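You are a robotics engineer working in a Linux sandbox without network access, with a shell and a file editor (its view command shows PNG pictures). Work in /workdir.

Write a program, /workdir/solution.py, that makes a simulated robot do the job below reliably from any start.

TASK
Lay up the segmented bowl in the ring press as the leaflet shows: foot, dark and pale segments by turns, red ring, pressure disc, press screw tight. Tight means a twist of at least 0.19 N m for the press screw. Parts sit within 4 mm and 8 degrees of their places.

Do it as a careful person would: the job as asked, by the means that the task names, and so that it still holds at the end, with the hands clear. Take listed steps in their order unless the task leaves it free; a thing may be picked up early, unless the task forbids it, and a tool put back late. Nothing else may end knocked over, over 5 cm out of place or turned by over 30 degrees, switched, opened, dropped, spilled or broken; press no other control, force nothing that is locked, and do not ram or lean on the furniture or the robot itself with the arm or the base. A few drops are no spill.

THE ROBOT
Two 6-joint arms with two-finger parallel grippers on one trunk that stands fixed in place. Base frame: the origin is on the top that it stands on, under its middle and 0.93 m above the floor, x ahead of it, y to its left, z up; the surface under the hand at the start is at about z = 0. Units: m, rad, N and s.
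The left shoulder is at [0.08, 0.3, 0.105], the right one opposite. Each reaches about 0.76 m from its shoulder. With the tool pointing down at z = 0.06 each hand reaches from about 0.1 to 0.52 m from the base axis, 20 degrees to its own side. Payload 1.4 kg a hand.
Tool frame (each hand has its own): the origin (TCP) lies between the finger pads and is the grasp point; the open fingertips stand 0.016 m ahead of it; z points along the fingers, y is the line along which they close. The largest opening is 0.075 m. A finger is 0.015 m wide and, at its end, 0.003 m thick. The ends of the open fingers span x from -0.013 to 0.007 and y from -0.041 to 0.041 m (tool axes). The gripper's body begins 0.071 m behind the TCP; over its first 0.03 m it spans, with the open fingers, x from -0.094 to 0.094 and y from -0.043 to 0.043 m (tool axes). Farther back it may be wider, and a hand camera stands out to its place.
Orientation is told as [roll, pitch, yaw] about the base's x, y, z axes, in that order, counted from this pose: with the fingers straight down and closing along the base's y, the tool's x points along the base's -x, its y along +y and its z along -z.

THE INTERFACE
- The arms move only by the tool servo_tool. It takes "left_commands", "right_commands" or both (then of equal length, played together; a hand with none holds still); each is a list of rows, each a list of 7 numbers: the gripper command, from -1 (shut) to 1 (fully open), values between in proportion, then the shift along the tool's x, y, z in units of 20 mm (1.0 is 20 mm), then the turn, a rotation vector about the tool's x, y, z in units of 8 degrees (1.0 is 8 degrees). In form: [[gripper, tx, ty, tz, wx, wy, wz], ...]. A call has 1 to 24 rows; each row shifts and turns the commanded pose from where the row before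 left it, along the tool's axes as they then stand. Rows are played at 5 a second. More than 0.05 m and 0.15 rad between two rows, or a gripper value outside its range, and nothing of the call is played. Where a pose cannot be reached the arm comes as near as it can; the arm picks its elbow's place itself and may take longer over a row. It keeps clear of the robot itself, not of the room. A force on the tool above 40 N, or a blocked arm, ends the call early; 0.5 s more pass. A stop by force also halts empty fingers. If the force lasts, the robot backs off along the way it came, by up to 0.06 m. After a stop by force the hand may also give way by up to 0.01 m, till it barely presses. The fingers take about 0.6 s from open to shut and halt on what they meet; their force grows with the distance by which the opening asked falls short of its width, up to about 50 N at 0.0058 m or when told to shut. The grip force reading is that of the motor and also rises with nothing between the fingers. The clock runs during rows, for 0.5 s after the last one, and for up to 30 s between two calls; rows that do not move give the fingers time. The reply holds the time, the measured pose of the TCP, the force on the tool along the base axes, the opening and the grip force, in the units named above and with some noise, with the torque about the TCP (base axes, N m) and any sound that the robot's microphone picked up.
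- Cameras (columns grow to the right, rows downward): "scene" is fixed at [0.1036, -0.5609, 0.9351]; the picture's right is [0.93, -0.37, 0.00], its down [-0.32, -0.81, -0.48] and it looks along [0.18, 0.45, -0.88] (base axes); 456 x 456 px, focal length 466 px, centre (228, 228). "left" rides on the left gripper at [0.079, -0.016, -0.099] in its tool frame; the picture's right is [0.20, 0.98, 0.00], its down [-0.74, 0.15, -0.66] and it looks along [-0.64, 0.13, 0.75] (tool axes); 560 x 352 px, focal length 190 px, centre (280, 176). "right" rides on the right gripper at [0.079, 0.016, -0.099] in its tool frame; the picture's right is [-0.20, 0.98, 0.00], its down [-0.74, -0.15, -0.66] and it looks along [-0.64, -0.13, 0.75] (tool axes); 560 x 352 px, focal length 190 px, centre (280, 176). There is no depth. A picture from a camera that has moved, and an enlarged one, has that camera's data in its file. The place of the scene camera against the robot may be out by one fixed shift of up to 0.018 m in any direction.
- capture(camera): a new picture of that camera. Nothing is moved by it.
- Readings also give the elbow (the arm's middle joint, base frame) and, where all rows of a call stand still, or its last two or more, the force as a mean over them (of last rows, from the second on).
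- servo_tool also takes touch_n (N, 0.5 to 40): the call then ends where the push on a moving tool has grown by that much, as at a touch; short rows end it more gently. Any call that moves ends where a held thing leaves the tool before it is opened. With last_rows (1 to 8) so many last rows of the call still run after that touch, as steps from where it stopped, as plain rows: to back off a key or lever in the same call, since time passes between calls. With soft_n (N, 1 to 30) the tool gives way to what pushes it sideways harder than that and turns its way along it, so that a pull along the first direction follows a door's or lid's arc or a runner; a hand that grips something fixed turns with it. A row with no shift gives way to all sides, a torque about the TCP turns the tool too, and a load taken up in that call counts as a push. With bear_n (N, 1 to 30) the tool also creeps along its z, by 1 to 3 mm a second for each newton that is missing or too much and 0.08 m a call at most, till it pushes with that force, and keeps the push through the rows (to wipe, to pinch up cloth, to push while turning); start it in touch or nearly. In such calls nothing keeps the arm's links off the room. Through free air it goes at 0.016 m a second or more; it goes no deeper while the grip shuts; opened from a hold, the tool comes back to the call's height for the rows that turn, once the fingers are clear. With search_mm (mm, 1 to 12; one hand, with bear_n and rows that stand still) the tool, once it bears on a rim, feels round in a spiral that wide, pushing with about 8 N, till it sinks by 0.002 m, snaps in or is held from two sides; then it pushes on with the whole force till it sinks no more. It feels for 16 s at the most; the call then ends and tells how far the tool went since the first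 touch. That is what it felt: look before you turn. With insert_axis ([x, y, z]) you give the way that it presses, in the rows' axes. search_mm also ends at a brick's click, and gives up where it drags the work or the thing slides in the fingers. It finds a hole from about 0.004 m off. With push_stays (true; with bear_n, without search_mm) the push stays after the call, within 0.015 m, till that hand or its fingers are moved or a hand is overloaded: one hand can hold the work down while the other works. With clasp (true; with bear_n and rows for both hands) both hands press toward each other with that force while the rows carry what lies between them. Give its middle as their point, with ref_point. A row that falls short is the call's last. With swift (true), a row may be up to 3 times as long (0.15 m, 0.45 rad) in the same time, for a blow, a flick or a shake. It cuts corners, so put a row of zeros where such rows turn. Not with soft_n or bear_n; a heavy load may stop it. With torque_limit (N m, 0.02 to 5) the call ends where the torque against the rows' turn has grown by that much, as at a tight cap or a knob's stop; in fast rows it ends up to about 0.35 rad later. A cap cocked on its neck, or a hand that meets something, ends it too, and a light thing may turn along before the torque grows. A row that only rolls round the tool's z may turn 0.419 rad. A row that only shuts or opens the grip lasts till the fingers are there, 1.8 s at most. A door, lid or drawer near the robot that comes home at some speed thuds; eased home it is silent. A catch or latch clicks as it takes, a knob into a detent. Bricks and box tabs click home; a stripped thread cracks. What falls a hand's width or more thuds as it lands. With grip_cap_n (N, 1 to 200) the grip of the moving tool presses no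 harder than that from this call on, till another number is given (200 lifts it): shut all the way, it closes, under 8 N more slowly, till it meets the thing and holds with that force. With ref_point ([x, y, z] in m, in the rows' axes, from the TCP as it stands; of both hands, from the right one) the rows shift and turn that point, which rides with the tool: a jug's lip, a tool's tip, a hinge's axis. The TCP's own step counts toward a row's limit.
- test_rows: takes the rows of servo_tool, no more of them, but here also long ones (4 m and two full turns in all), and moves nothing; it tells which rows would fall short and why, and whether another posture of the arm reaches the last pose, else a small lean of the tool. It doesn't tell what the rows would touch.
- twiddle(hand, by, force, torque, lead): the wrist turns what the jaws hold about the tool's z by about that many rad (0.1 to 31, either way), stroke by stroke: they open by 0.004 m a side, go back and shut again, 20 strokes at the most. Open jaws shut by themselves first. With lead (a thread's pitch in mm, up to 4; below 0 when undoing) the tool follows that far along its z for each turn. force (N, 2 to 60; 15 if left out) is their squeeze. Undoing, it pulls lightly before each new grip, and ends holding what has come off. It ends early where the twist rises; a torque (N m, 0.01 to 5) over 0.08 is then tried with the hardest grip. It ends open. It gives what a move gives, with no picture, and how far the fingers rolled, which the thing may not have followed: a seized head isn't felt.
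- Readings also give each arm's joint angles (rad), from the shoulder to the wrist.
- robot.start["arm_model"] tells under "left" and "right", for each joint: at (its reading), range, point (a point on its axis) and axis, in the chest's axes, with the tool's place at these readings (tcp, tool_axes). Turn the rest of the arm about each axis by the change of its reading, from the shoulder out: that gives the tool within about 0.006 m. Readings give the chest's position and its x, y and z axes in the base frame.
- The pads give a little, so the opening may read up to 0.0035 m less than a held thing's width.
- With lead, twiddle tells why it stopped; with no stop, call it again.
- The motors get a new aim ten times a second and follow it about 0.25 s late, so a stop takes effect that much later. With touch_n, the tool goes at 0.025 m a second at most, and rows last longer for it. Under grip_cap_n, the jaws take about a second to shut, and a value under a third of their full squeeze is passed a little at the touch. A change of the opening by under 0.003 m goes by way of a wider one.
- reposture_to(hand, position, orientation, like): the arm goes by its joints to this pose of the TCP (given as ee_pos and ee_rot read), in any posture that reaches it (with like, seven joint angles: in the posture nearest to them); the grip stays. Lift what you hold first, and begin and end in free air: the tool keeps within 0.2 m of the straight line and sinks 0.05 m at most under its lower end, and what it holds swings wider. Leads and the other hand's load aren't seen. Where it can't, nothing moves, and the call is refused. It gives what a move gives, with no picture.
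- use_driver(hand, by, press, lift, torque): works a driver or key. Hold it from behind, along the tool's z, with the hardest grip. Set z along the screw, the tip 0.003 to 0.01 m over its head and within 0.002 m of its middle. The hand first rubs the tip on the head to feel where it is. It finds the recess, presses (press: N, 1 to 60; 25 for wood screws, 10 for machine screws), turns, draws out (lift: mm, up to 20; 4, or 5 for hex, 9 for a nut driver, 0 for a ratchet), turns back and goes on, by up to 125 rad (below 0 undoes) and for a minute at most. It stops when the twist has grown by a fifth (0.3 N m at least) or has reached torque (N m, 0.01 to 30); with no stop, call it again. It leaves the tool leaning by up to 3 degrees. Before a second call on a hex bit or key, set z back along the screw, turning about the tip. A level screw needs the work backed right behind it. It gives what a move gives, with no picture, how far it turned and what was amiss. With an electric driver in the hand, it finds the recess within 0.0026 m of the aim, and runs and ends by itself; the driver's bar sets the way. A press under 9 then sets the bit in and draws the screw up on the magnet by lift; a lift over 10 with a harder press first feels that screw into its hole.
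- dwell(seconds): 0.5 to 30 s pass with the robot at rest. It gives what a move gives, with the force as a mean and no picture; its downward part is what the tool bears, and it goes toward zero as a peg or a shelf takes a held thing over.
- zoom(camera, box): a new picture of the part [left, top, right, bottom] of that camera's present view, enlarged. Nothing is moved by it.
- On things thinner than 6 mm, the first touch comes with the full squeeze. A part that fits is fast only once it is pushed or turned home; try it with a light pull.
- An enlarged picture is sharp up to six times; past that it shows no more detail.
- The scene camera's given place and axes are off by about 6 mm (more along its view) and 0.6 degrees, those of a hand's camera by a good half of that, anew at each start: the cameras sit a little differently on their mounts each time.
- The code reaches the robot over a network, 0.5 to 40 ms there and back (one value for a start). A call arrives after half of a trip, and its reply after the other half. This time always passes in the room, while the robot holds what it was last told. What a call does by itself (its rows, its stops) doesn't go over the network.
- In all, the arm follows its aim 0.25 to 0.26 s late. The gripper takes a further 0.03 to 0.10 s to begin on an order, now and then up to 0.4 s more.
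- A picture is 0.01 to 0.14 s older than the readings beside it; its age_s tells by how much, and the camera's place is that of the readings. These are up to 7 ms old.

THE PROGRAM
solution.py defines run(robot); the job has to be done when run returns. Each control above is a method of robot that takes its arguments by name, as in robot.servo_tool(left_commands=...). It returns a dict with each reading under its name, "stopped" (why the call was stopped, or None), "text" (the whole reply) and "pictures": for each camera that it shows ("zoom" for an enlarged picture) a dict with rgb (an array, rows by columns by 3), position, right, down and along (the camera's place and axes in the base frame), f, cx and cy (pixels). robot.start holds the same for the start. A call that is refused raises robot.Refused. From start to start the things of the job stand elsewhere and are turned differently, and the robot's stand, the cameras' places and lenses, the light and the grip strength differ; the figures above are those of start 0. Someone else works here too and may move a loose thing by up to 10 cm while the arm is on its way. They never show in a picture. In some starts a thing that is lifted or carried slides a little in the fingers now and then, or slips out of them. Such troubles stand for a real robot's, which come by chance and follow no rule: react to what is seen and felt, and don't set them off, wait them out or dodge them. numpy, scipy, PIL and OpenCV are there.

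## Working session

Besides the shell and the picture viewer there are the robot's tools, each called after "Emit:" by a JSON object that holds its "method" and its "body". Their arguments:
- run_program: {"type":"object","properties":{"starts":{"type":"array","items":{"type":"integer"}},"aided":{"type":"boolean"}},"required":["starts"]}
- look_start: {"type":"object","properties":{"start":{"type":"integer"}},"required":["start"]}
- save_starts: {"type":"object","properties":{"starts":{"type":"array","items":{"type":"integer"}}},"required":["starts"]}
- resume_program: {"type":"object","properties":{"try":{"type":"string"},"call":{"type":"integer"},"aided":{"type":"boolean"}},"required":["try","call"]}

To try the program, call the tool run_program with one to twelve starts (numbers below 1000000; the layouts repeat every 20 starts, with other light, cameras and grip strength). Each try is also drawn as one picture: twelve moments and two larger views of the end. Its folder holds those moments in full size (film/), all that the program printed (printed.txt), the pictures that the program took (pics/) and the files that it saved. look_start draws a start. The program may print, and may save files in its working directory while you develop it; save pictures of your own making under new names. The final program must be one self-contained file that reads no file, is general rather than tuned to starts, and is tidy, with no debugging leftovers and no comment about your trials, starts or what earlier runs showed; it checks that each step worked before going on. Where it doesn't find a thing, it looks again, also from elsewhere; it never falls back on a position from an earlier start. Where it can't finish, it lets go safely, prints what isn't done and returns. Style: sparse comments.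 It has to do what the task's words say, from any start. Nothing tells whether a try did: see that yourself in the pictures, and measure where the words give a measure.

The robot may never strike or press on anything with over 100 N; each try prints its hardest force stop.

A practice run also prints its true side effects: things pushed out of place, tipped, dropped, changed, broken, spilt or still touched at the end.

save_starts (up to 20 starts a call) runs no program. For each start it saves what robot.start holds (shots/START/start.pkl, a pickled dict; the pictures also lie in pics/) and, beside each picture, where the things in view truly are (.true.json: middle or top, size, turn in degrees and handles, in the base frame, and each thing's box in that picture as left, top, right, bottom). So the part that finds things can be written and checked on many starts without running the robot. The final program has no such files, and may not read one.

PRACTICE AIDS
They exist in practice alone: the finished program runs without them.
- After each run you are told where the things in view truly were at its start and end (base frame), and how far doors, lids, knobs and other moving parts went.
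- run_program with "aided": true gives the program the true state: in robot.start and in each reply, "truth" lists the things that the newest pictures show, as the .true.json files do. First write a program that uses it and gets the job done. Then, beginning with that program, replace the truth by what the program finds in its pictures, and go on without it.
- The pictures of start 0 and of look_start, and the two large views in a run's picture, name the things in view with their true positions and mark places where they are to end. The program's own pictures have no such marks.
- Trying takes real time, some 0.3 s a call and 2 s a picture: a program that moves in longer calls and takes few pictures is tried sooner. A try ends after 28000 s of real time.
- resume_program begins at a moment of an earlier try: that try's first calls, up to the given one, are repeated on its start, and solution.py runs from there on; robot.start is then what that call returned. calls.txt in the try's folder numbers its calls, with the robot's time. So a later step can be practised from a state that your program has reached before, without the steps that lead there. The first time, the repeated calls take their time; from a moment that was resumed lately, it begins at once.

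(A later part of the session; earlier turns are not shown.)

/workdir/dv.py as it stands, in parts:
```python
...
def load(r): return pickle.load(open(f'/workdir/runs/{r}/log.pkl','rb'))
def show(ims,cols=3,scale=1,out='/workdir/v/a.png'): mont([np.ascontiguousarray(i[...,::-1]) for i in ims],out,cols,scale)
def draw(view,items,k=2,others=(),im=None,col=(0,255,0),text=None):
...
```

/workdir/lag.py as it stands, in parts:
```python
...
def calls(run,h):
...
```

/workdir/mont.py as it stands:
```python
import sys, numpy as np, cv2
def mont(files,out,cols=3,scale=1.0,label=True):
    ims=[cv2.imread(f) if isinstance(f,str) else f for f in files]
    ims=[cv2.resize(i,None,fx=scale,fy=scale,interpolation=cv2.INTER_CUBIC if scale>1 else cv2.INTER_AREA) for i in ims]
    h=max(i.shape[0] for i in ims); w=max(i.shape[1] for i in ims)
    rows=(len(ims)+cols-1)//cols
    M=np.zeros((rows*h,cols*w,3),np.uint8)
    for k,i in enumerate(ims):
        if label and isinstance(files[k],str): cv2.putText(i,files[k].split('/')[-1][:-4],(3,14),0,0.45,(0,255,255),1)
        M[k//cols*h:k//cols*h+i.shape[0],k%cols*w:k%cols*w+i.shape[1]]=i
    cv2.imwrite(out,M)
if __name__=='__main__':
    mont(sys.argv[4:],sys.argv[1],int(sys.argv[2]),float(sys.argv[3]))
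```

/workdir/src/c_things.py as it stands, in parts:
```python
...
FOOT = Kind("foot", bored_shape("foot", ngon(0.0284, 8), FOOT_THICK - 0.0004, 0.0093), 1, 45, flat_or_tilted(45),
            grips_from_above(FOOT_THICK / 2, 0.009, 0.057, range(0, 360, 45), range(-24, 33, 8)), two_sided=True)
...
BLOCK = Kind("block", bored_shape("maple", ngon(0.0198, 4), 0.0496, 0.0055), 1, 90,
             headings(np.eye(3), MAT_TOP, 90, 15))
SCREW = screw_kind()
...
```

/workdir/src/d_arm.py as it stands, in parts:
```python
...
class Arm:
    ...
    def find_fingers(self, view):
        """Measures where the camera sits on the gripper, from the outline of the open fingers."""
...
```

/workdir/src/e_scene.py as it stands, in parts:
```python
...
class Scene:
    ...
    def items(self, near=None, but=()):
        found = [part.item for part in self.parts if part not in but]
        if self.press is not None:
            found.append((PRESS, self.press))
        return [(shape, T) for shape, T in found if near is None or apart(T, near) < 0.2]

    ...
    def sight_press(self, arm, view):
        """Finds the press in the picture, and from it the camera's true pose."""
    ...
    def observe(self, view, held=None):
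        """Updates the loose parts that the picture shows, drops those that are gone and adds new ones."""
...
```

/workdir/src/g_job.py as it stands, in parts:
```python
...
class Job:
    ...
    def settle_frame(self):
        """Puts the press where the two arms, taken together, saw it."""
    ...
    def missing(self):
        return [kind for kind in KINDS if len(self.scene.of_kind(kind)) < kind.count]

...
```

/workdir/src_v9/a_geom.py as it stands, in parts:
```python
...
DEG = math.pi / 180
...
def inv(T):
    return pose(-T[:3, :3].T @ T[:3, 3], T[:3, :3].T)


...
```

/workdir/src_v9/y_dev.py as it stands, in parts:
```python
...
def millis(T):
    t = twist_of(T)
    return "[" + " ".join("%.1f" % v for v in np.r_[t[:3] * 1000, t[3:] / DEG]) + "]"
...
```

```bash
cd /workdir && cat src/a_geom.py src/b_vision.py
```

```text
"""Lays up a segmented bowl in the ring press, guided by the hand cameras."""
import collections
import contextlib
import functools
import itertools
import math

import cv2
import numpy as np
from scipy.spatial import ConvexHull
from scipy.spatial.transform import Rotation

DEG = math.pi / 180
UP = np.array([0.0, 0.0, 1.0])
TOOL_DOWN = np.diag([-1.0, 1.0, -1.0])


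# ---------------------------------------------------------------- poses

def rot(vec):
    return cv2.Rodrigues(np.asarray(vec, float))[0]


def rotvec(R):
    return Rotation.from_matrix(R[:3, :3]).as_rotvec()


def pose(pos=(0, 0, 0), R=None):
    T = np.eye(4)
    T[:3, 3] = pos
    if R is not None:
        T[:3, :3] = R
    return T


def turn(x=0.0, y=0.0, z=0.0):
    return pose(R=rot((x, y, z)))


def shift(x=0.0, y=0.0, z=0.0):
    return pose((x, y, z))


def inv(T):
    return pose(-T[:3, :3].T @ T[:3, 3], T[:3, :3].T)


def apply(T, points):
    return np.asarray(points, float) @ T[:3, :3].T + T[:3, 3]


def unit(v):
    v = np.asarray(v, float)
    return v / (np.linalg.norm(v, axis=-1, keepdims=True) + 1e-12)


def norm(v):
    return float(np.linalg.norm(v))


def wrap(angle, period=2 * math.pi):
    return (angle + period / 2) % period - period / 2


def yaw_of(T):
    return math.atan2(T[1, 0] - T[0, 1], T[0, 0] + T[1, 1])


def tilt_of(T):
    return math.acos(min(1.0, abs(T[2, 2])))


def blend(A, B, s):
    return pose(A[:3, 3] + s * (B[:3, 3] - A[:3, 3]), A[:3, :3] @ rot(s * rotvec(inv(A) @ B)))


# ---------------------------------------------------------------- kinematics

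def margin_of(q, low, high):
    """Distance in rad to the nearest joint limit."""
    return -1.0 if q is None else float(min((q - low).min(), (high - q).min()))


class Chain:
    """Closed-form kinematics of one arm, measured from the robot's arm model.

    Joints: swing, shoulder, elbow, wrist pitch, wrist lean, roll.
    """

    def __init__(self, model, chest):
        keep = [0, 1, 3, 4, 5, 6]
        at = np.array(model["at"])[keep]
        point = np.array(model["point"])[keep] + chest
        axis = np.array(model["axis"])[keep]
        self.low, self.high = np.array(model["range"])[keep].T
        self.side = -np.sign(axis[0, 2])
        self.base = np.array([point[0, 0], point[0, 1], point[1, 2]])
        self.offset = norm(point[1, :2] - point[0, :2])
        self.upper, self.fore = norm(point[2] - point[1]), norm(point[3] - point[2])
        self.bend = math.asin((point[3, 2] - point[2, 2]) / self.fore) + at[1] + at[2]
        wrist = point[5] + axis[5] * ((point[4] - point[5]) @ axis[5])
        self.neck = norm(wrist - point[3])
        self.tool = np.array(model["tool_axes"]) @ (np.array(model["tcp"]) + chest - wrist)

    def frames(self, q):
        """Tool pose, with a point on and the direction of each joint's axis."""
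        Z = rot((0, 0, -self.side * q[0]))
        out, across = Z[:, 0], Z[:, 1]
        shoulder = self.base + self.offset * out
        elbow = shoulder + self.upper * (math.sin(q[1]) * out + math.cos(q[1]) * UP)
        rise = self.bend - q[1] - q[2]
        knuckle = elbow + self.fore * (math.cos(rise) * out + math.sin(rise) * UP)
        P = Z @ rot((0, q[1] + q[2] + q[3] - math.pi, 0))
        wrist = knuckle - self.neck * P[:, 2]
        L = P @ rot((self.side * (q[4] - math.pi / 2), 0, 0))
        R = L @ rot((0, 0, self.side * q[5])) @ TOOL_DOWN
        points = np.array([self.base, shoulder, elbow, knuckle, wrist, wrist])
        axes = np.array([-self.side * UP, across, across, across, self.side * P[:, 0], self.side * L[:, 2]])
        return pose(wrist + R @ self.tool, R), points, axes

    def forward(self, q):
        return self.frames(q)[0]

    def inverse(self, T):
        """Joint angles for a tool pose (joint limits not applied), or None."""
        wrist = T[:3, 3] - T[:3, :3] @ self.tool - self.base
        swing = math.atan2(wrist[1], wrist[0])
        M = rot((0, 0, -swing)) @ T[:3, :3] @ TOOL_DOWN
        pitch = math.atan2(M[0, 2], M[2, 2])
        lean = -math.asin(max(-1.0, min(1.0, M[1, 2])))
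        roll = math.atan2(M[1, 0], M[1, 1])
        r = math.hypot(wrist[0], wrist[1]) - self.offset + self.neck * math.sin(pitch)
        h = wrist[2] + self.neck * math.cos(pitch)
        span = math.hypot(r, h)
        c = (self.upper ** 2 + span ** 2 - self.fore ** 2) / (2 * self.upper * span)
        if abs(c) > 0.995:
            return None
        a = math.atan2(h, r) + math.acos(c)
        rise = math.atan2(h - self.upper * math.sin(a), r - self.upper * math.cos(a))
        shoulder = math.pi / 2 - a
        elbow = self.bend - shoulder - rise
        return np.array([-self.side * swing, shoulder, elbow, pitch + math.pi - shoulder - elbow,
                         math.pi / 2 + self.side * lean, self.side * roll])

    def reaches(self, path):
        return all(margin_of(q, self.low, self.high) >= 0 for q in path)
# ---------------------------------------------------------------- pictures

# Colours are (log R/G, log G/B) after white balance. Per material: hue, its
# spread (degrees), and the range of saturation.
MATERIALS = {
    "maple": (64, 7, 0.18, 0.36),
    "walnut": (36, 6, 0.24, 0.38),
    "foot": (43, 5, 0.44, 0.70),
    "red": (22, 6, 0.52, 1.20),
    "hub": (53, 4, 0.30, 0.58),
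    "pale": (56, 5, 0.09, 0.17),
    "fence": (-139, 14, 0.26, 1.20),
}
MAT_COLOUR = np.array([-0.07, 0.056], np.float32)
GRIPPER_COLOUR, GRIPPER_GREY = np.array([0.019, 0.021], np.float32), 65


def chroma(rgb):
    light = np.log(rgb + np.float32(14))
    return light[..., :2] - light[..., 1:]


def likeness(rgb, material, cast, headroom):
    """How much colours are like a material's. A clipped channel may be brighter than it reads, by up to `headroom`."""
    hue, spread, low, high = MATERIALS[material]
    c, s = math.cos(hue * DEG), math.sin(hue * DEG)
    colour, lift = chroma(rgb) - cast, 0
    for channel, typical in ((1, s * (low + high) / 2), (0, c * (low + high) / 2)):
        colour[..., channel] -= lift
        lift = np.clip(typical - colour[..., channel], 0, headroom) * (rgb[..., channel] > 248)
        colour[..., channel] += lift
    along = np.maximum(c * colour[..., 0] + s * colour[..., 1], 1e-3)
    across = (c * colour[..., 1] - s * colour[..., 0]) / (along * spread * DEG + 0.006)
    beyond = np.log(along / np.clip(along, low, high)) / 0.13
    return np.exp(-0.5 * (across ** 2 + beyond ** 2))


def colour_cast(rgb, guess, exposure):
    """The camera's colour cast, told by the green mat; None if too little of it shows."""
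    small = cv2.resize(rgb, None, fx=0.25, fy=0.25, interpolation=cv2.INTER_AREA).astype(np.float32)
    colour = chroma(small)[(small[..., 1] > 70 * exposure) & (small[..., 1] < min(190 * exposure, 240))]
    centre = MAT_COLOUR + guess
    for radius in (0.07, 0.045, 0.03):
        near = colour[np.linalg.norm(colour - centre, axis=1) < radius]
        if len(near) < 200:
            return None
        centre = np.median(near, axis=0)
    return centre - MAT_COLOUR


class View:
    """A picture with the pose of its camera."""

    def __init__(self, picture, camera, cast=(0, 0), exposure=1.0):
        self.rgb = cv2.GaussianBlur(picture["rgb"].astype(np.float32), (0, 0), 0.7)
        self.size = np.array(self.rgb.shape[1::-1])
        self.f = picture["f"]
        self.centre = np.array([picture["cx"] - 0.5, picture["cy"] - 0.5])
        self.camera = camera
        self.cast, self.exposure = cast, exposure
        self.hand = []
        self.masks = {}

    def pixels(self, local):
        return local[..., :2] * (self.f / np.maximum(local[..., 2:], 1e-3)) + self.centre

    def project(self, points):
        return self.pixels(apply(inv(self.camera), points))

    def on_plane(self, pixels, z):
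        flat = (np.asarray(pixels, float) - self.centre) / self.f
        rays = np.concatenate([flat, np.ones_like(flat[..., :1])], axis=-1) @ self.camera[:3, :3].T
        reach = (z - self.camera[2, 3]) / np.minimum(rays[..., 2:], -1e-3)
        return self.camera[:3, 3] + rays * reach

    def inside(self, pixels, border=2):
        return ((pixels > border) & (pixels < self.size - 1 - border)).all(axis=-1)

    def sample(self, pixels):
        pixels = pixels.astype(np.float32)
        return cv2.remap(self.rgb, pixels[..., 0], pixels[..., 1], cv2.INTER_LINEAR,
                         borderMode=cv2.BORDER_REPLICATE)

    def outline(self, items, grow=0):
        """Mask of the pixels that the (shape, pose) pairs cover."""
        mask = np.zeros(self.size[::-1], np.uint8)
        for shape, T in items:
            for hull in shape.hulls:
                local = apply(inv(self.camera) @ T, hull)
                if local[:, 2].min() > 0.005:
                    pixels = np.clip(self.pixels(local), -5000, 5000).round().astype(np.int32)
                    cv2.fillConvexPoly(mask, cv2.convexHull(pixels), 1)
        kernel = np.ones((2 * abs(grow) + 1,) * 2)
        return (cv2.dilate(mask, kernel) if grow > 0 else cv2.erode(mask, kernel)) > 0

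    def mask(self, material):
        if material not in self.masks:
            mask = (self.likeness(self.rgb, material) > 0.3).astype(np.uint8)
            self.masks[material] = cv2.medianBlur(mask, 3) > 0
        return self.masks[material]

    def likeness(self, rgb, material):
        if material in MATERIALS:
            return likeness(rgb, material, self.cast, np.clip(math.log(self.exposure) + self.cast[0], 0.05, 0.22))
        colour = chroma(rgb) - self.cast
        if material == "black":
            grey = np.exp(-0.5 * (colour ** 2).sum(axis=-1) / 0.06 ** 2)
            return grey * np.clip((105 - rgb[..., 1] / self.exposure) / 25, 0, 1)
        return np.exp(-0.5 * ((colour - MAT_COLOUR) ** 2).sum(axis=-1) / 0.04 ** 2)


def camera_of(picture):
    axes = np.array([picture["right"], picture["down"], picture["along"]], float).T
    return pose(picture["position"], Rotation.from_matrix(axes).as_matrix())


# ---------------------------------------------------------------- shapes

def ngon(apothem, sides, phase=0.0):
    angle = phase + (np.arange(sides) + 0.5) * 2 * math.pi / sides
    return apothem / math.cos(math.pi / sides) * np.c_[np.cos(angle), np.sin(angle)]


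FAR = 0.03


def slab(outline, z0, z1):
    return np.array([(*p, z) for p in outline for z in (z0, z1)])


def box(*ranges):
    return np.array(list(itertools.product(*ranges)), float)


class Shape:
    """The edges of a thing that show in pictures, and the convex solids that hide what is behind it."""

    def __init__(self, material=None, step=0.002):
        self.material = material
        self.step = step
        self.samples = np.zeros((0, 14))
        self.solids, self.hulls = [], []
        self.corners = np.zeros((0, 3))

    def edge(self, a, b, face1, face2, smooth=False, tinted=True):
        """An edge between two faces; a smooth one shows only as outline."""
        a, b = np.array(a, float), np.array(b, float)
        count = max(1, round(norm(b - a) / self.step))
        points = a + np.outer((np.arange(count) + 0.5) / count, b - a)
        rest = np.r_[unit(b - a), unit(face1), unit(face2), smooth, tinted]
        self.samples = np.vstack([self.samples, np.c_[points, np.tile(rest, (count, 1))]])

    def loop(self, outline, z, facing=1, outward=1, tinted=True):
        for a, b in zip(outline, np.roll(outline, -1, axis=0)):
            side = outward * np.array([b[1] - a[1], a[0] - b[0], 0])
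            self.edge((*a, z), (*b, z), side, facing * UP, tinted=tinted)

    def solid(self, corners):
        planes = np.unique(ConvexHull(corners).equations.round(6), axis=0)
        self.solids.append(planes)
        self.hulls.append(corners)
        self.corners = np.vstack([self.corners, corners])
        return self

    def prism(self, outline, z0, z1, smooth=False, top=True, bottom=True, walls=True, tinted=True):
        if top:
            self.loop(outline, z1, 1, tinted=tinted)
        if bottom:
            self.loop(outline, z0, -1, tinted=tinted)
        along = np.roll(outline, -1, axis=0) - outline
        faces = np.c_[along[:, 1], -along[:, 0], 0 * along[:, 0]]
        if walls:
            for i, p in enumerate(outline):
                self.edge((*p, z0), (*p, z1), faces[i - 1], faces[i], smooth, tinted)
        self.solid(slab(outline[::max(1, len(outline) // 12)], z0, z1))
        return self

    def join(self, other, T):
        rows = other.samples.copy()
        rows[:, :12] = (rows[:, :12].reshape(-1, 3) @ T[:3, :3].T).reshape(-1, 12)
        rows[:, :3] += T[:3, 3]
        rows[:, 13] *= other.material == self.material
        self.samples = np.vstack([self.samples, rows])
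        for hull in other.hulls:
            self.solid(apply(T, hull))
        return self

    def skin(self):
        """Points along the edges of the solids."""
        points = [self.corners]
        for hull in self.hulls:
            faces = ConvexHull(hull).simplices
            for i, j in {tuple(sorted(pair)) for face in faces for pair in zip(face, face[[1, 2, 0]])}:
                count = int(norm(hull[i] - hull[j]) / 0.009)
                points.append(np.linspace(hull[i], hull[j], count + 2)[1:-1])
        points = np.vstack(points)
        return points[np.unique((points / 0.003).round(), axis=0, return_index=True)[1]]

    def distance(self, points):
        """Least distance of the points (in the shape's frame) from the solids; negative inside."""
        low, high = self.corners.min(axis=0) - FAR, self.corners.max(axis=0) + FAR
        points = points[((points > low) & (points < high)).all(axis=1)]
        if not len(points):
            return FAR
        return min((points @ planes[:, :3].T + planes[:, 3]).max(axis=1).min() for planes in self.solids)

    def hides(self, eye, points, grow):
        """Which of the points (in the shape's frame) are hidden from the eye."""
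        hidden = np.zeros(len(points), bool)
        for planes in self.solids:
            at_eye = planes[:, :3] @ eye + planes[:, 3] - grow
            at_point = points @ planes[:, :3].T + planes[:, 3] - grow
            cross = at_eye / (at_eye - at_point + 1e-12)
            enter = np.where(at_eye > 0, np.where(at_point > 0, 2, cross), 0).max(axis=1)
            leave = np.where((at_eye <= 0) & (at_point > 0), cross, 1).min(axis=1)
            hidden |= enter < leave
        return hidden


def clearance(shape, T, items):
    """Least distance of a shape from the (shape, pose) pairs, up to FAR."""
    least = FAR
    for other, U in items:
        between = inv(U) @ T
        corners = apply(between, shape.corners)
        if np.maximum(corners.min(0) - other.corners.max(0), other.corners.min(0) - corners.max(0)).max() < least:
            least = min(least, other.distance(apply(between, shape.skin)),
                        shape.distance(apply(inv(between), other.skin)))
    return least


def lowest(shape, T):
    return apply(T, shape.corners)[:, 2].min()


def hidden_by(view, points, others, grow=0.0007):
    """Which points are hidden by the hand or by other (shape, pose) pairs."""
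    hidden = np.zeros(len(points), bool)
    for shape, T in [*view.hand, *others]:
        back = inv(T)
        hidden |= shape.hides(apply(back, view.camera[:3, 3]), apply(back, points), grow)
    return hidden


class Edges:
    """The edges found in a picture near those that a shape at a given pose would show."""

    def __init__(self, view, shape, T, others, reach):
        eye = apply(inv(T), view.camera[:3, 3])
        rows = shape.samples
        sight = unit(eye - rows[:, :3])
        facing = np.c_[(sight * rows[:, 6:9]).sum(1), (sight * rows[:, 9:12]).sum(1)]
        outline = (facing > 0).sum(1) == 1
        crease = (facing > 0.13).all(1) & (rows[:, 12] == 0)
        to_camera = inv(view.camera) @ T
        local = apply(to_camera, rows[:, :3])
        keep = (outline | crease) & view.inside(view.pixels(local), 4) & (local[:, 2] > 0.02)
        keep[keep] = ~hidden_by(view, apply(T, rows[keep, :3]), others)
        if len(shape.solids) > 1:
            keep[keep] = ~shape.hides(eye, rows[keep, :3], -0.0004)
        rows, local, outline = rows[keep], local[keep], outline[keep]
        self.count = len(rows)
        if self.count < 8:
            self.count = 0
            return
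        self.points, self.outline, self.reach = rows[:, :3], outline, reach
        self.pixels = view.pixels(local)
        R = to_camera[:3, :3]
        tangent = unit(view.pixels(local + 1e-4 * rows[:, 3:6] @ R.T) - self.pixels)
        outward = view.pixels(local + 1e-4 * (rows[:, 6:9] + rows[:, 9:12]) @ R.T) - self.pixels
        normal = tangent[:, ::-1] * (1, -1)
        self.normal = normal * np.where((normal * outward).sum(1) < 0, -1, 1)[:, None]
        pull = np.c_[self.normal, -(self.normal * local[:, :2]).sum(1) / local[:, 2]] * view.f / local[:, 2:]
        pull = pull @ R
        self.slope = np.c_[pull, np.cross(self.points, pull)]

        steps = np.arange(-reach - 3, reach + 4)
        line = self.pixels[:, None] + steps[None, :, None] * self.normal[:, None]
        profile = sum(view.sample(line + k * tangent[:, None]) for k in (-1.5, 0, 1.5)) / 3
        contrast = np.linalg.norm(profile[:, 2:] - profile[:, :-2], axis=2)
        before, here, after = contrast[:, 1:-3], contrast[:, 2:-2], contrast[:, 3:-1]
        relative = here / (profile[:, 3:-3].mean(2) + 40)
        self.weight = np.where((here > before) & (here >= after), relative ** 2 / (relative ** 2 + 0.07 ** 2), 0)
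        self.offset = steps[3:-3] + np.clip(0.5 * (after - before) / (2 * here - before - after + 1e-6), -0.5, 0.5)
        if shape.material:
            like = view.likeness(profile, shape.material) ** 0.3
            inner, outer = np.maximum(like[:, :-6], like[:, 1:-5]), like[:, 6:]
            fits = np.where(outline[:, None], inner * (1 - 0.35 * outer), 0.7 * np.minimum(inner, outer))
            self.weight = self.weight * np.where(rows[:, 13:] > 0, 0.12 + 0.88 * fits, 0.8)

    def support(self, shifts, width):
        """Each sample's best evidence near the given shift, and where that lies."""
        near = self.weight * np.exp(-0.5 * ((self.offset - shifts[:, None]) / width) ** 2)
        best = near.argmax(axis=1)
        index = np.arange(self.count)
        return near[index, best], self.offset[index, best]

    def search(self, mean, root, tries=1500):
        """The pose change, drawn from the prior, that puts most samples on edges."""
        table = cv2.GaussianBlur(cv2.dilate(self.weight.astype(np.float32), np.ones((1, 3))), (5, 1), 1.0)
        table = np.pad(table, ((0, 0), (1, 1)))
        some = np.arange(0, self.count, max(1, self.count // 90))
        gain = (self.slope[some] @ root).astype(np.float32)
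        start = (self.slope[some] @ mean + self.reach + 1.5).astype(np.float32)
        rng = np.random.default_rng(0)
        draws = rng.standard_normal((tries, 6), np.float32)
        draws[0] = 0
        for spread in (0.4, 0.15, None):
            cell = np.clip(draws @ gain.T + start, 0, table.shape[1] - 1).astype(int)
            score = table[some, cell].mean(axis=1) - 0.002 * (draws ** 2).sum(axis=1)
            best = draws[np.argsort(-score)[:12]]
            if spread:
                draws = np.repeat(best, tries // 24, axis=0)
                draws = np.vstack([best, draws + spread * rng.standard_normal(draws.shape, np.float32)])
        return mean + root @ best[0]


def twist_of(T):
    return np.r_[T[:3, 3], rotvec(T)]


def from_twist(twist):
    return pose(twist[:3], rot(twist[3:]))


def spread(shifts, turns, axes=np.eye(3)):
    """Root of a pose covariance: deviations along (mm) and about (degrees) the given axes."""
    root = np.zeros((6, 6))
    root[:3, :3] = axes * (np.ones(3) * shifts * 1e-3)
    root[3:, 3:] = axes * (np.ones(3) * turns * DEG)
    return root


class Fit:
    """Pose of a shape in a picture, from a guess with a spread (in the shape's frame).

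    `score` is the mean evidence of the edge samples, `cover` the share of them that lie on an edge.
    """

    def __init__(self, view, shape, guess, root, others=(), reaches=(12, 5, 3), start=None):
        self.T = guess if start is None else start
        self.score = self.cover = 0.0
        self.count = 0
        self.covariance = root @ root.T
        prior = np.linalg.inv(self.covariance)
        for stage, reach in enumerate(reaches):
            edges = Edges(view, shape, self.T, others, reach)
            if not edges.count:
                self.score = self.cover = self.count = 0
                return
            home = twist_of(inv(self.T) @ guess)
            step = np.zeros(6)
            if reach > 6:
                step = edges.search(home if stage == 0 and start is None else step, root / (1 + 2 * stage))
            gain = min(1.0, 120 / edges.count) * 2.0
            for width in (2.0, 1.4, 1.0, 0.8) if reach > 3 else (1.0, 0.8, 0.7):
                weight, target = edges.support(edges.slope @ step, width)
                weighted = edges.slope.T * (weight * gain)
                information = weighted @ edges.slope + prior
                step = np.linalg.solve(information, weighted @ target + prior @ home)
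            self.T = self.T @ from_twist(step)
        weight, _ = edges.support(edges.slope @ step, 0.9)
        self.score, self.cover, self.count = float(weight.mean()), float((weight > 0.15).mean()), edges.count
        self.covariance = np.linalg.inv(information)
```

```bash
cd /workdir && cat > rp.py <<'E'
"""Offline replay of the perception of a final-build run from its pictures."""
from dv import *
import os
from PIL import Image
def pic(f):
    j=json.load(open(f[:-3]+'json')); return dict(rgb=np.array(Image.open(f).convert('RGB')),**j)
class Fake:
    Refused=RuntimeError
    def __init__(s,run):
        run='runs/'+run
        s.start=pickle.load(open('shots/1001/start.pkl','rb'))
        old=s.start['pictures']
        s.start['pictures']={k:{**pic(run+'/pics/000_%s.png'%k),**{a:old[k][a] for a in('position','right','down','along')}} for k in('left','right','scene')}
        s.calls=[l.split() for l in open(run+'/calls.txt')]
        pc=[int(c[0]) for c in s.calls if c[3] in('capture','zoom')]
        fs=sorted(glob.glob(run+'/pics/*.png'),key=lambda f:int(os.path.basename(f).split('_')[0]))
        s.files=dict(zip(pc,fs[len(fs)-len(pc):])); s.count=0; s.t=0
    def side(s,n):
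        f=s.files[n]
        return 'left' if 'left' in f else 'right' if 'right' in f else None
    def capture(s,**k):
        p=pic(s.files[s.count]); return dict(pictures=dict(left=p,right=p,zoom=p))
    zoom=capture
    def test_rows(s,**k): return dict(text='ok')
def look(job,n,side=None,gap=None):
    r=job.robot; r.count=n
    arm=job.arms[(side or r.side(n))=='right']
    if gap: arm.gap=gap
    arm.local=np.eye(4)
    return arm,arm.look()
def prepare(run):
    import sys
    r=Fake(run); job=Job(r); ns=sorted(r.files); i=0
    while True:
        arm,v=look(job,ns[i]); i+=1; arm.find_fingers(v)
        if job.scene.sight_press(arm,v): break
    while r.side(ns[i+1]) is None and ns[i+1]==ns[i]+1 or (ns[i+1]==ns[i]+1):
        arm,v=look(job,ns[i]); arm.find_fingers(v)
        arm,v=look(job,ns[i+1],arm.side); job.scene.sight_press(arm,v); i+=2
    job.settle_frame()
    return job,ns[i:]
def ov(job,v,k=2,text=None):
    im=draw(v,[],k,text=text); items=job.scene.items()
    for it in items: draw(v,[it],k,[o for o in items if o is not it],im)
    return im
def dump(job):
    for p in job.scene.parts: print('  ',p.kind.name,millis(p.T),'%.2f'%p.score)
E
cat > t71.py <<'E'
from rp import *
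job,ns=prepare('038_start221'); print(ns[:8],millis(job.scene.press))
ims=[]
for n in ns[:4]:
    arm,v=look(job,n,gap=0.07 if n==43 else None); job.scene.observe(v); print(n,arm.side,[k.name for k in job.missing()],millis(arm.tool))
    for p in job.scene.parts:
        if p.kind in(SCREW,BLOCK,FOOT): print('  ',p.kind.name,millis(p.T),'%.2f'%p.score,p.seen is v)
    ims.append(ov(job,v,text=str(n)))
show(ims,2,0.6)
E
python t71.py
```

```text
[36, 39, 41, 43, 47, 49, 51, 54] [363.4 -5.6 42.0 0.0 0.0 0.7]
36 right ['foot', 'red', 'disc', 'block', 'screw'] [184.2 -41.1 180.7 -12.5 174.9 9.9]
39 left ['red', 'disc'] [248.1 356.3 179.9 -24.5 170.3 2.1]
   foot [411.3 148.6 16.0 0.2 -0.6 2.4] 0.75 True
   block [494.6 250.9 36.3 0.3 -0.6 3.3] 0.67 True
   screw [549.7 211.9 47.4 -41.7 99.1 75.5] 0.44 True
41 right [] [257.1 -350.4 180.1 24.8 169.7 -1.3]
   foot [411.3 148.6 16.0 0.2 -0.6 2.4] 0.75 False
   block [494.6 250.9 36.3 0.3 -0.6 3.3] 0.67 False
   screw [549.7 211.9 47.4 -41.7 99.1 75.5] 0.44 False
43 left [] [407.8 148.6 73.5 -4.1 171.3 0.1]
   foot [414.3 150.2 18.8 0.3 -0.5 0.5] 0.71 True
   block [494.6 250.9 36.3 0.3 -0.6 3.3] 0.67 False
   screw [549.7 211.9 47.4 -41.7 99.1 75.5] 0.44 False
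```

View /workdir/v/a.png

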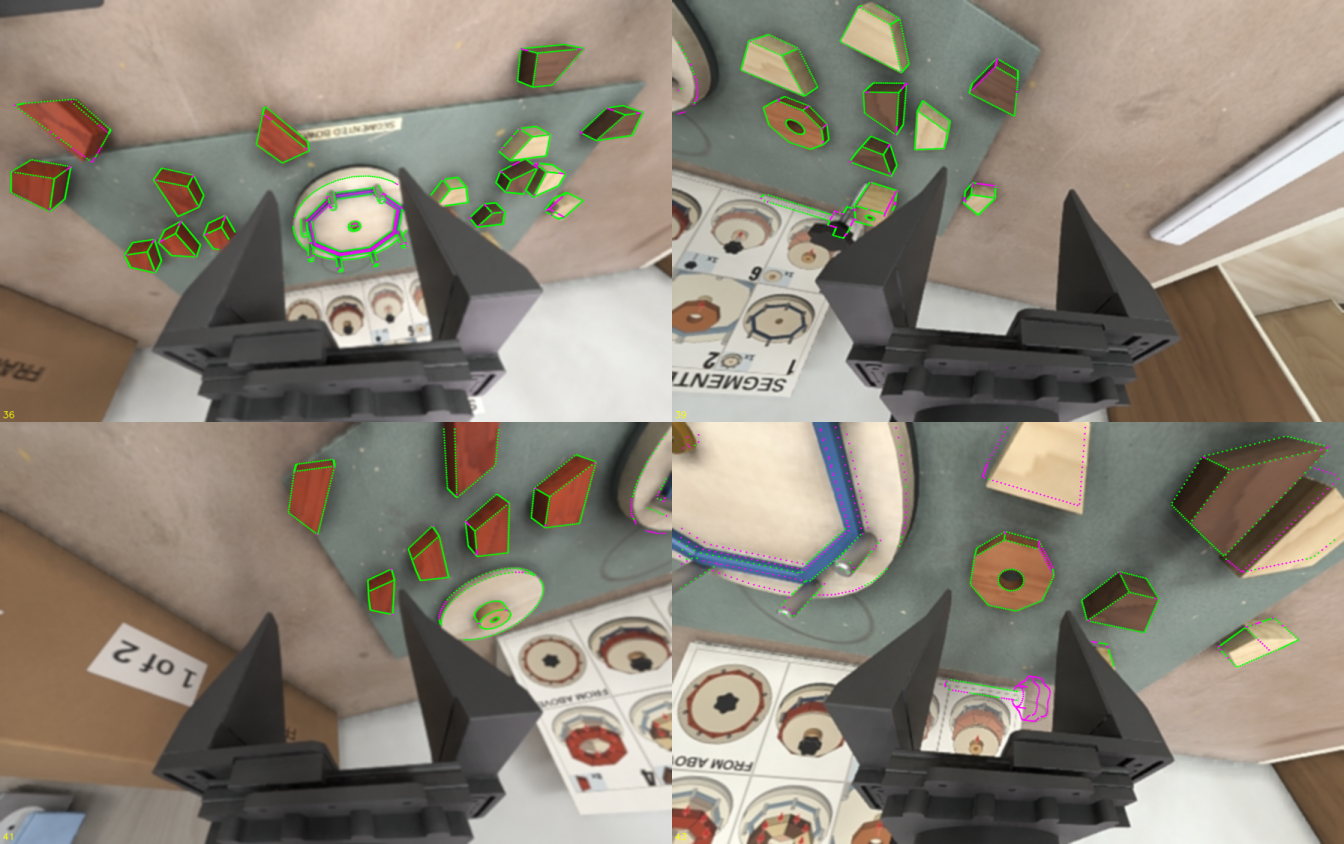

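```bash
cd /workdir && for s in 200 205 207 209 210 213 215 216 217 218 223; do echo "== $s $(tail -1 runs/038_start$s/calls.txt)"; cat runs/038_start$s/printed.txt; done
```

```text
== 200 1039 848.1 s servo_tool
red segment at 157.5 degrees: the part lies otherwise than thought
red segment at 157.5 degrees: the hand met something
The bowl is laid up and the press screw is tight.
== 205 917 840.2 s servo_tool
The bowl is laid up and the press screw is tight.
== 207 922 799.1 s servo_tool
red segment at 157.5 degrees: the way is blocked
The bowl is laid up and the press screw is tight.
== 209 969 901.1 s servo_tool
red segment at 292.5 degrees: the part lies otherwise than thought
The bowl is laid up and the press screw is tight.
== 210 885 868.5 s servo_tool
foot: the hand met something
walnut segment at 180 degrees: the part is not where it was
maple segment at 135 degrees: the part has slipped out
The bowl is laid up and the press screw is tight.
== 213 1238 1217.3 s servo_tool
foot: the part is not where it was
foot: the part is not where it was
maple segment at 225 degrees: the grip is not as wide as the part
walnut segment at 270 degrees: the grip is not as wide as the part
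walnut segment at 270 degrees: the grip is not as wide as the part
walnut segment at 270 degrees: the part does not go into its place
maple segment at 315 degrees: the grip is not as wide as the part
maple segment at 315 degrees: the grip is not as wide as the part
maple segment at 315 degrees: the grip is not as wide as the part
walnut segment at 0 degrees: the grip is not as wide as the part
walnut segment at 0 degrees: the grip is not as wide as the part
maple segment at 135 degrees: the grip is not as wide as the part
pressure disc: the grip is not as wide as the part
The bowl is laid up and the press screw is tight.
== 215 1235 878.8 s servo_tool
walnut segment at 90 degrees: the hand met something
walnut segment at 90 degrees: the hand met something
pressure disc: the held part cannot be made out
pressure disc: the part has slipped out
The bowl is laid up and the press screw is tight.
== 216 884 815.0 s servo_tool
The bowl is laid up and the press screw is tight.
== 217 906 864.0 s servo_tool
red segment at 337.5 degrees: the part has slipped out
The bowl is laid up and the press screw is tight.
== 218 962 958.9 s servo_tool
maple segment at 45 degrees: the part does not go into its place
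press screw: no room for the fingers
The bowl is laid up and the press screw is tight.
== 223 1187 950.1 s servo_tool
maple segment at 225 degrees: the part is not where it was
red segment at 157.5 degrees: the hand met something
The bowl is laid up and the press screw is tight.
```

View /workdir/runs/038_start213/film.png

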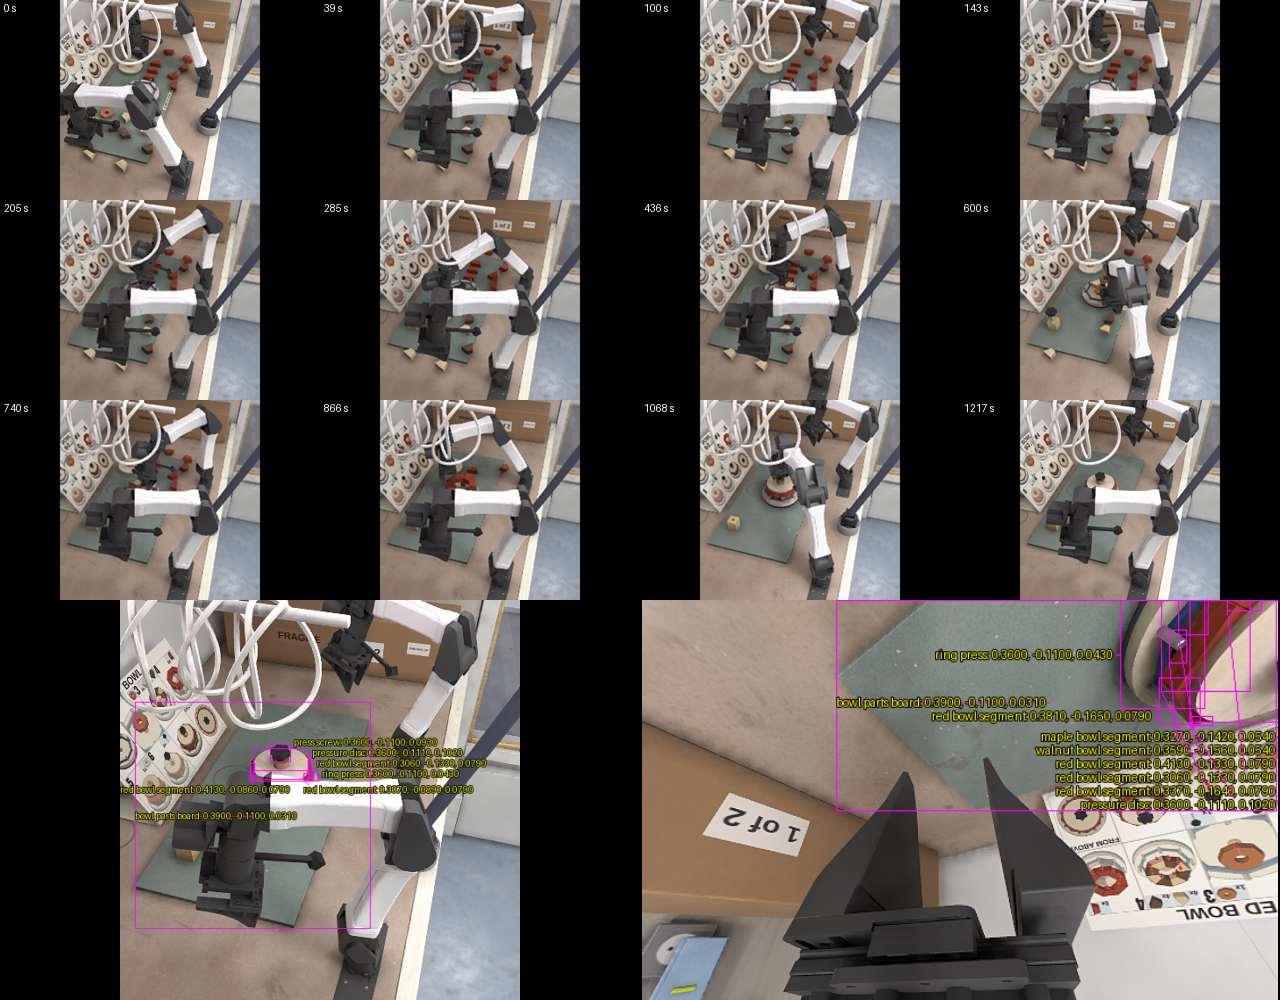

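```bash
cd /workdir && cat > t72.py <<'E'
from rp import *
import sys
r=Fake(sys.argv[1]); a,b=int(sys.argv[2]),int(sys.argv[3])
s=''
for c in r.calls[a-1:b]:
    n=int(c[0]); k=c[3]
    if n in r.files:
        j=json.load(open(r.files[n][:-3]+'json')); s+=' %d:%s%s(%d,%d,%d)'%(n,k[0].upper(),(r.side(n) or ' ')[0].strip(),*(np.array(j['position'])*1000))
    else: s+=' %s%.1f'%(k[0],float(c[1])-float(r.calls[n-2][1]))
print(s)
E
python t72.py 038_start213 30 260
```

```text
 30:Z(346,-301,279) s2.3 32:Cr(176,-147,268) 33:Z(176,-147,268) s1.7 35:Cr(208,-186,270) s3.8 37:Cr(167,-388,270) s2.5 s2.2 40:Cl(224,111,277) s3.7 s1.4 43:Cr(168,-314,268) s6.3 45:Cl(271,356,274) s6.6 s2.0 48:Cr(324,-284,263) s6.5 50:Cr(148,-156,274) s12.9 s2.5 53:Cl(350,272,270) s5.9 s2.1 56:Cr(361,-403,273) 57:Z(361,-403,273) 58:Z(361,-403,273) 59:Z(361,-403,273) 60:Z(361,-403,273) s2.3 s2.2 63:Cl(59,128,273) 64:Z(59,128,273) 65:Z(59,128,273) 66:Z(59,128,273) 67:Z(59,128,273) s2.7 s1.7 70:Cr(317,-355,264) 71:Z(317,-355,264) 72:Z(317,-355,264) 73:Z(317,-355,264) 74:Z(317,-355,264) s1.8 s2.2 77:Cl(339,142,275) 78:Z(339,142,275) 79:Z(339,142,275) 80:Z(339,142,275) 81:Z(339,142,275) s2.3 83:Cl(309,210,263) 84:Z(309,210,263) 85:Z(309,210,263) 86:Z(309,210,263) 87:Z(309,210,263) s2.3 s1.5 90:Cr(226,-386,269) 91:Z(226,-386,269) 92:Z(226,-386,269) 93:Z(226,-386,269) 94:Z(226,-386,269) s2.1 96:Cr(186,-184,274) 97:Z(186,-184,274) 98:Z(186,-184,274) 99:Z(186,-184,274) 100:Z(186,-184,274) s2.6 102:Cr(97,-52,273) 103:Z(97,-52,273) 104:Z(97,-52,273) 105:Z(97,-52,273) 106:Z(97,-52,273) s2.7 s2.0 109:Cl(227,270,274) 110:Z(227,270,274) 111:Z(227,270,274) 112:Z(227,270,274) 113:Z(227,270,274) s2.0 s2.4 116:Cr(344,-357,270) 117:Z(344,-357,270) 118:Z(344,-357,270) 119:Z(344,-357,270) 120:Z(344,-357,270) s2.1 122:Cr(315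,-554,278) 123:Z(315,-554,278) 124:Z(315,-554,278) 125:Z(315,-554,278) 126:Z(315,-554,278) s4.0 s2.0 129:Cl(322,282,263) 130:Z(322,282,263) 131:Z(322,282,263) 132:Z(322,282,263) 133:Z(322,282,263) s2.0 s2.3 136:Cr(324,-483,273) 137:Z(324,-483,273) 138:Z(324,-483,273) 139:Z(324,-483,273) 140:Z(324,-483,273) s2.5 s3.5 143:Cl(399,182,279) 144:Z(400,182,279) 145:Z(400,182,279) 146:Z(400,182,279) 147:Z(400,182,279) s4.7 s3.4 150:Cr(350,19,130) s4.3 s3.3 153:Cl(361,44,136) s4.6 s3.1 156:Cr(449,-105,145) s1.4 158:Z(446,-109,121) s0.8 s1.3 161:Z(446,-109,99) s0.8 s1.4 s1.3 165:Z(447,-110,130) s2.3 167:Z(257,-181,172) s1.6 169:Z(243,-188,123) s0.8 171:Z(243,-187,123) s0.8 s0.7 s1.2 s1.3 s2.1 177:Z(253,-182,132) s1.0 s0.9 180:Z(246,-187,125) s0.8 s0.7 s0.8 184:Z(244,-188,123) s0.7 s0.8 s1.1 s1.3 s2.0 190:Z(252,-181,133) s1.0 s0.9 193:Z(245,-186,125) s0.8 s0.7 196:Z(244,-187,123) s0.8 s1.1 s1.3 s2.0 201:Z(253,-181,128) s0.7 s1.0 s1.7 205:Z(254,-181,160) s1.9 207:Z(237,-231,269) 208:Cr(237,-231,269) s2.3 s2.3 211:Cl(251,221,161) s1.8 213:Z(254,217,137) s1.3 215:Z(254,217,116) s0.9 s1.3 218:Z(255,217,146) s2.6 220:Z(289,-6,198) s1.2 222:Z(288,-6,180) s1.6 224:Z(287,-6,159) s1.0 s0.9 227:Z(295,-6,162) s0.8 s0.7 s0.8 s0.7 s0.9 s1.3 234:Z(293,-5,150) s0.8 s0.9 s1.8 238:Z(293,-5,179) s3.9 s3.5 241:Cr(156,145,190) s2.1 243:Z(153,147,161) s1.4 245:Z(154,147,143) s1.0 s0.9 s1.6 s2.6 250:Cr(321,-39,173) s1.7 252:Z(322,-45,149) s0.8 s1.3 255:Z(325,-45,128) s0.8 s0.7 s0.8 s1.5 s1.3
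```

```bash
cd /workdir && cat > t71.py <<'E'
from rp import *
job,ns=prepare('038_start213'); print(ns[:8],millis(job.scene.press))
for a in job.arms: print(a.side,len(a.mounts),len(a.sightings),millis(inv(a.lens)@a.mount),a.exposure,np.median(a.casts,axis=0)*100,a.error[:6]/DEG, [np.r_[m[:3]*1e3,m[3:]/DEG] for m in a.mounts])
ims=[]
for n in [n for n in ns if job.robot.side(n)][:6]:
    arm,v=look(job,n); job.scene.observe(v); print(n,arm.side,[k.name for k in job.missing()],millis(arm.tool))
    ims.append(ov(job,v,text=str(n)))
dump(job)
show(ims,2,0.6)
E
python t71.py
```

```text
[35, 37, 40, 43, 45, 48, 50, 53] [358.6 -109.0 42.0 0.0 0.0 0.3]
left 5 5 [-4.5 0.4 2.0 0.0 -0.2 -0.5] 1.155889892578125 [ 0.  -0.6] [-1.   0.4 -0.8  1.9 -1.4  0.1] [array([-4.6,  0.4,  2. ,  0. , -0.2, -0.5]), array([-4.5,  0.3,  2.1,  0.1, -0.2, -0.4]), array([-4.7,  0.1,  2.1, -0. , -0.1, -0.4]), array([-4.5,  0.4,  1.9,  0. , -0.2, -0.5]), array([-4.5,  0.5,  2. ,  0.1, -0.2, -0.5])]
right 5 5 [4.5 4.2 2.9 -0.1 0.1 0.1] 0.8911447965181791 [-0.5 -1.3] [ 0.1  0.7  0.1 -0.4 -1.8 -2.5] [array([ 4.4,  4.5,  2.2, -0.1,  0.1,  0.1]), array([ 4.5,  4.2,  2.9, -0.2,  0.1,  0.1]), array([ 4.4,  4.3,  2.1, -0.1,  0.1,  0.1]), array([ 4.8,  4. ,  3.8, -0.1,  0.1,  0.1]), array([ 4.7,  4.1,  4. , -0. ,  0.2,  0.2])]
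35 right ['walnut', 'maple', 'red', 'block', 'screw'] [296.3 -145.3 170.7 -52.3 165.6 3.7]
37 right ['walnut', 'maple', 'red', 'block', 'screw'] [258.9 -347.9 169.3 -61.5 160.7 -6.1]
40 left ['red', 'block', 'screw'] [295.8 152.5 181.1 -36.5 172.5 -6.0]
43 right ['block', 'screw'] [257.0 -351.9 168.3 19.5 172.2 1.2]
45 left ['block', 'screw'] [332.9 300.9 180.4 79.3 156.0 3.0]
48 right ['block', 'screw'] [427.7 -296.3 171.8 -3.9 168.3 1.7]
   red [358.4 -379.9 22.8 -1.0 -0.3 0.3] 0.67
   red [358.0 -314.7 22.7 -0.4 0.0 0.6] 0.85
   red [358.3 -249.3 21.3 -0.1 -0.1 0.7] 0.73
   walnut [215.6 208.0 22.9 0.5 0.4 -140.0] 0.78
   walnut [261.9 45.5 22.7 1.1 -1.1 -89.7] 0.77
   walnut [343.1 160.5 23.1 -2.0 -0.6 138.5] 0.78
   foot [472.7 59.7 16.7 -0.3 -0.2 75.1] 0.72
   disc [492.6 -316.1 35.5 -0.3 -0.2 0.8] 0.72
   maple [296.5 304.8 13.9 -2.4 -2.1 -25.1] 0.86
   maple [253.4 120.3 24.1 0.0 -0.5 -5.0] 0.79
   red [213.0 -215.8 23.1 -0.4 0.1 98.7] 0.76
   red [234.5 -295.6 22.7 -1.1 -0.5 -130.0] 0.89
   walnut [402.5 135.7 22.3 -1.0 -1.2 -90.3] 0.70
   maple [372.9 62.1 24.4 -2.6 -0.4 75.3] 0.87
   maple [442.9 290.4 15.5 1.5 -3.9 -24.6] 0.77
   maple [487.4 162.0 22.7 71.9 59.2 -38.3] 0.76
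   red [193.3 -391.6 16.6 18.5 -10.4 -116.4] 0.81
   red [197.0 -488.8 18.5 -5.8 -15.4 -0.1] 0.64
   red [304.7 -525.0 29.1 29.1 35.7 -73.1] 0.69
```

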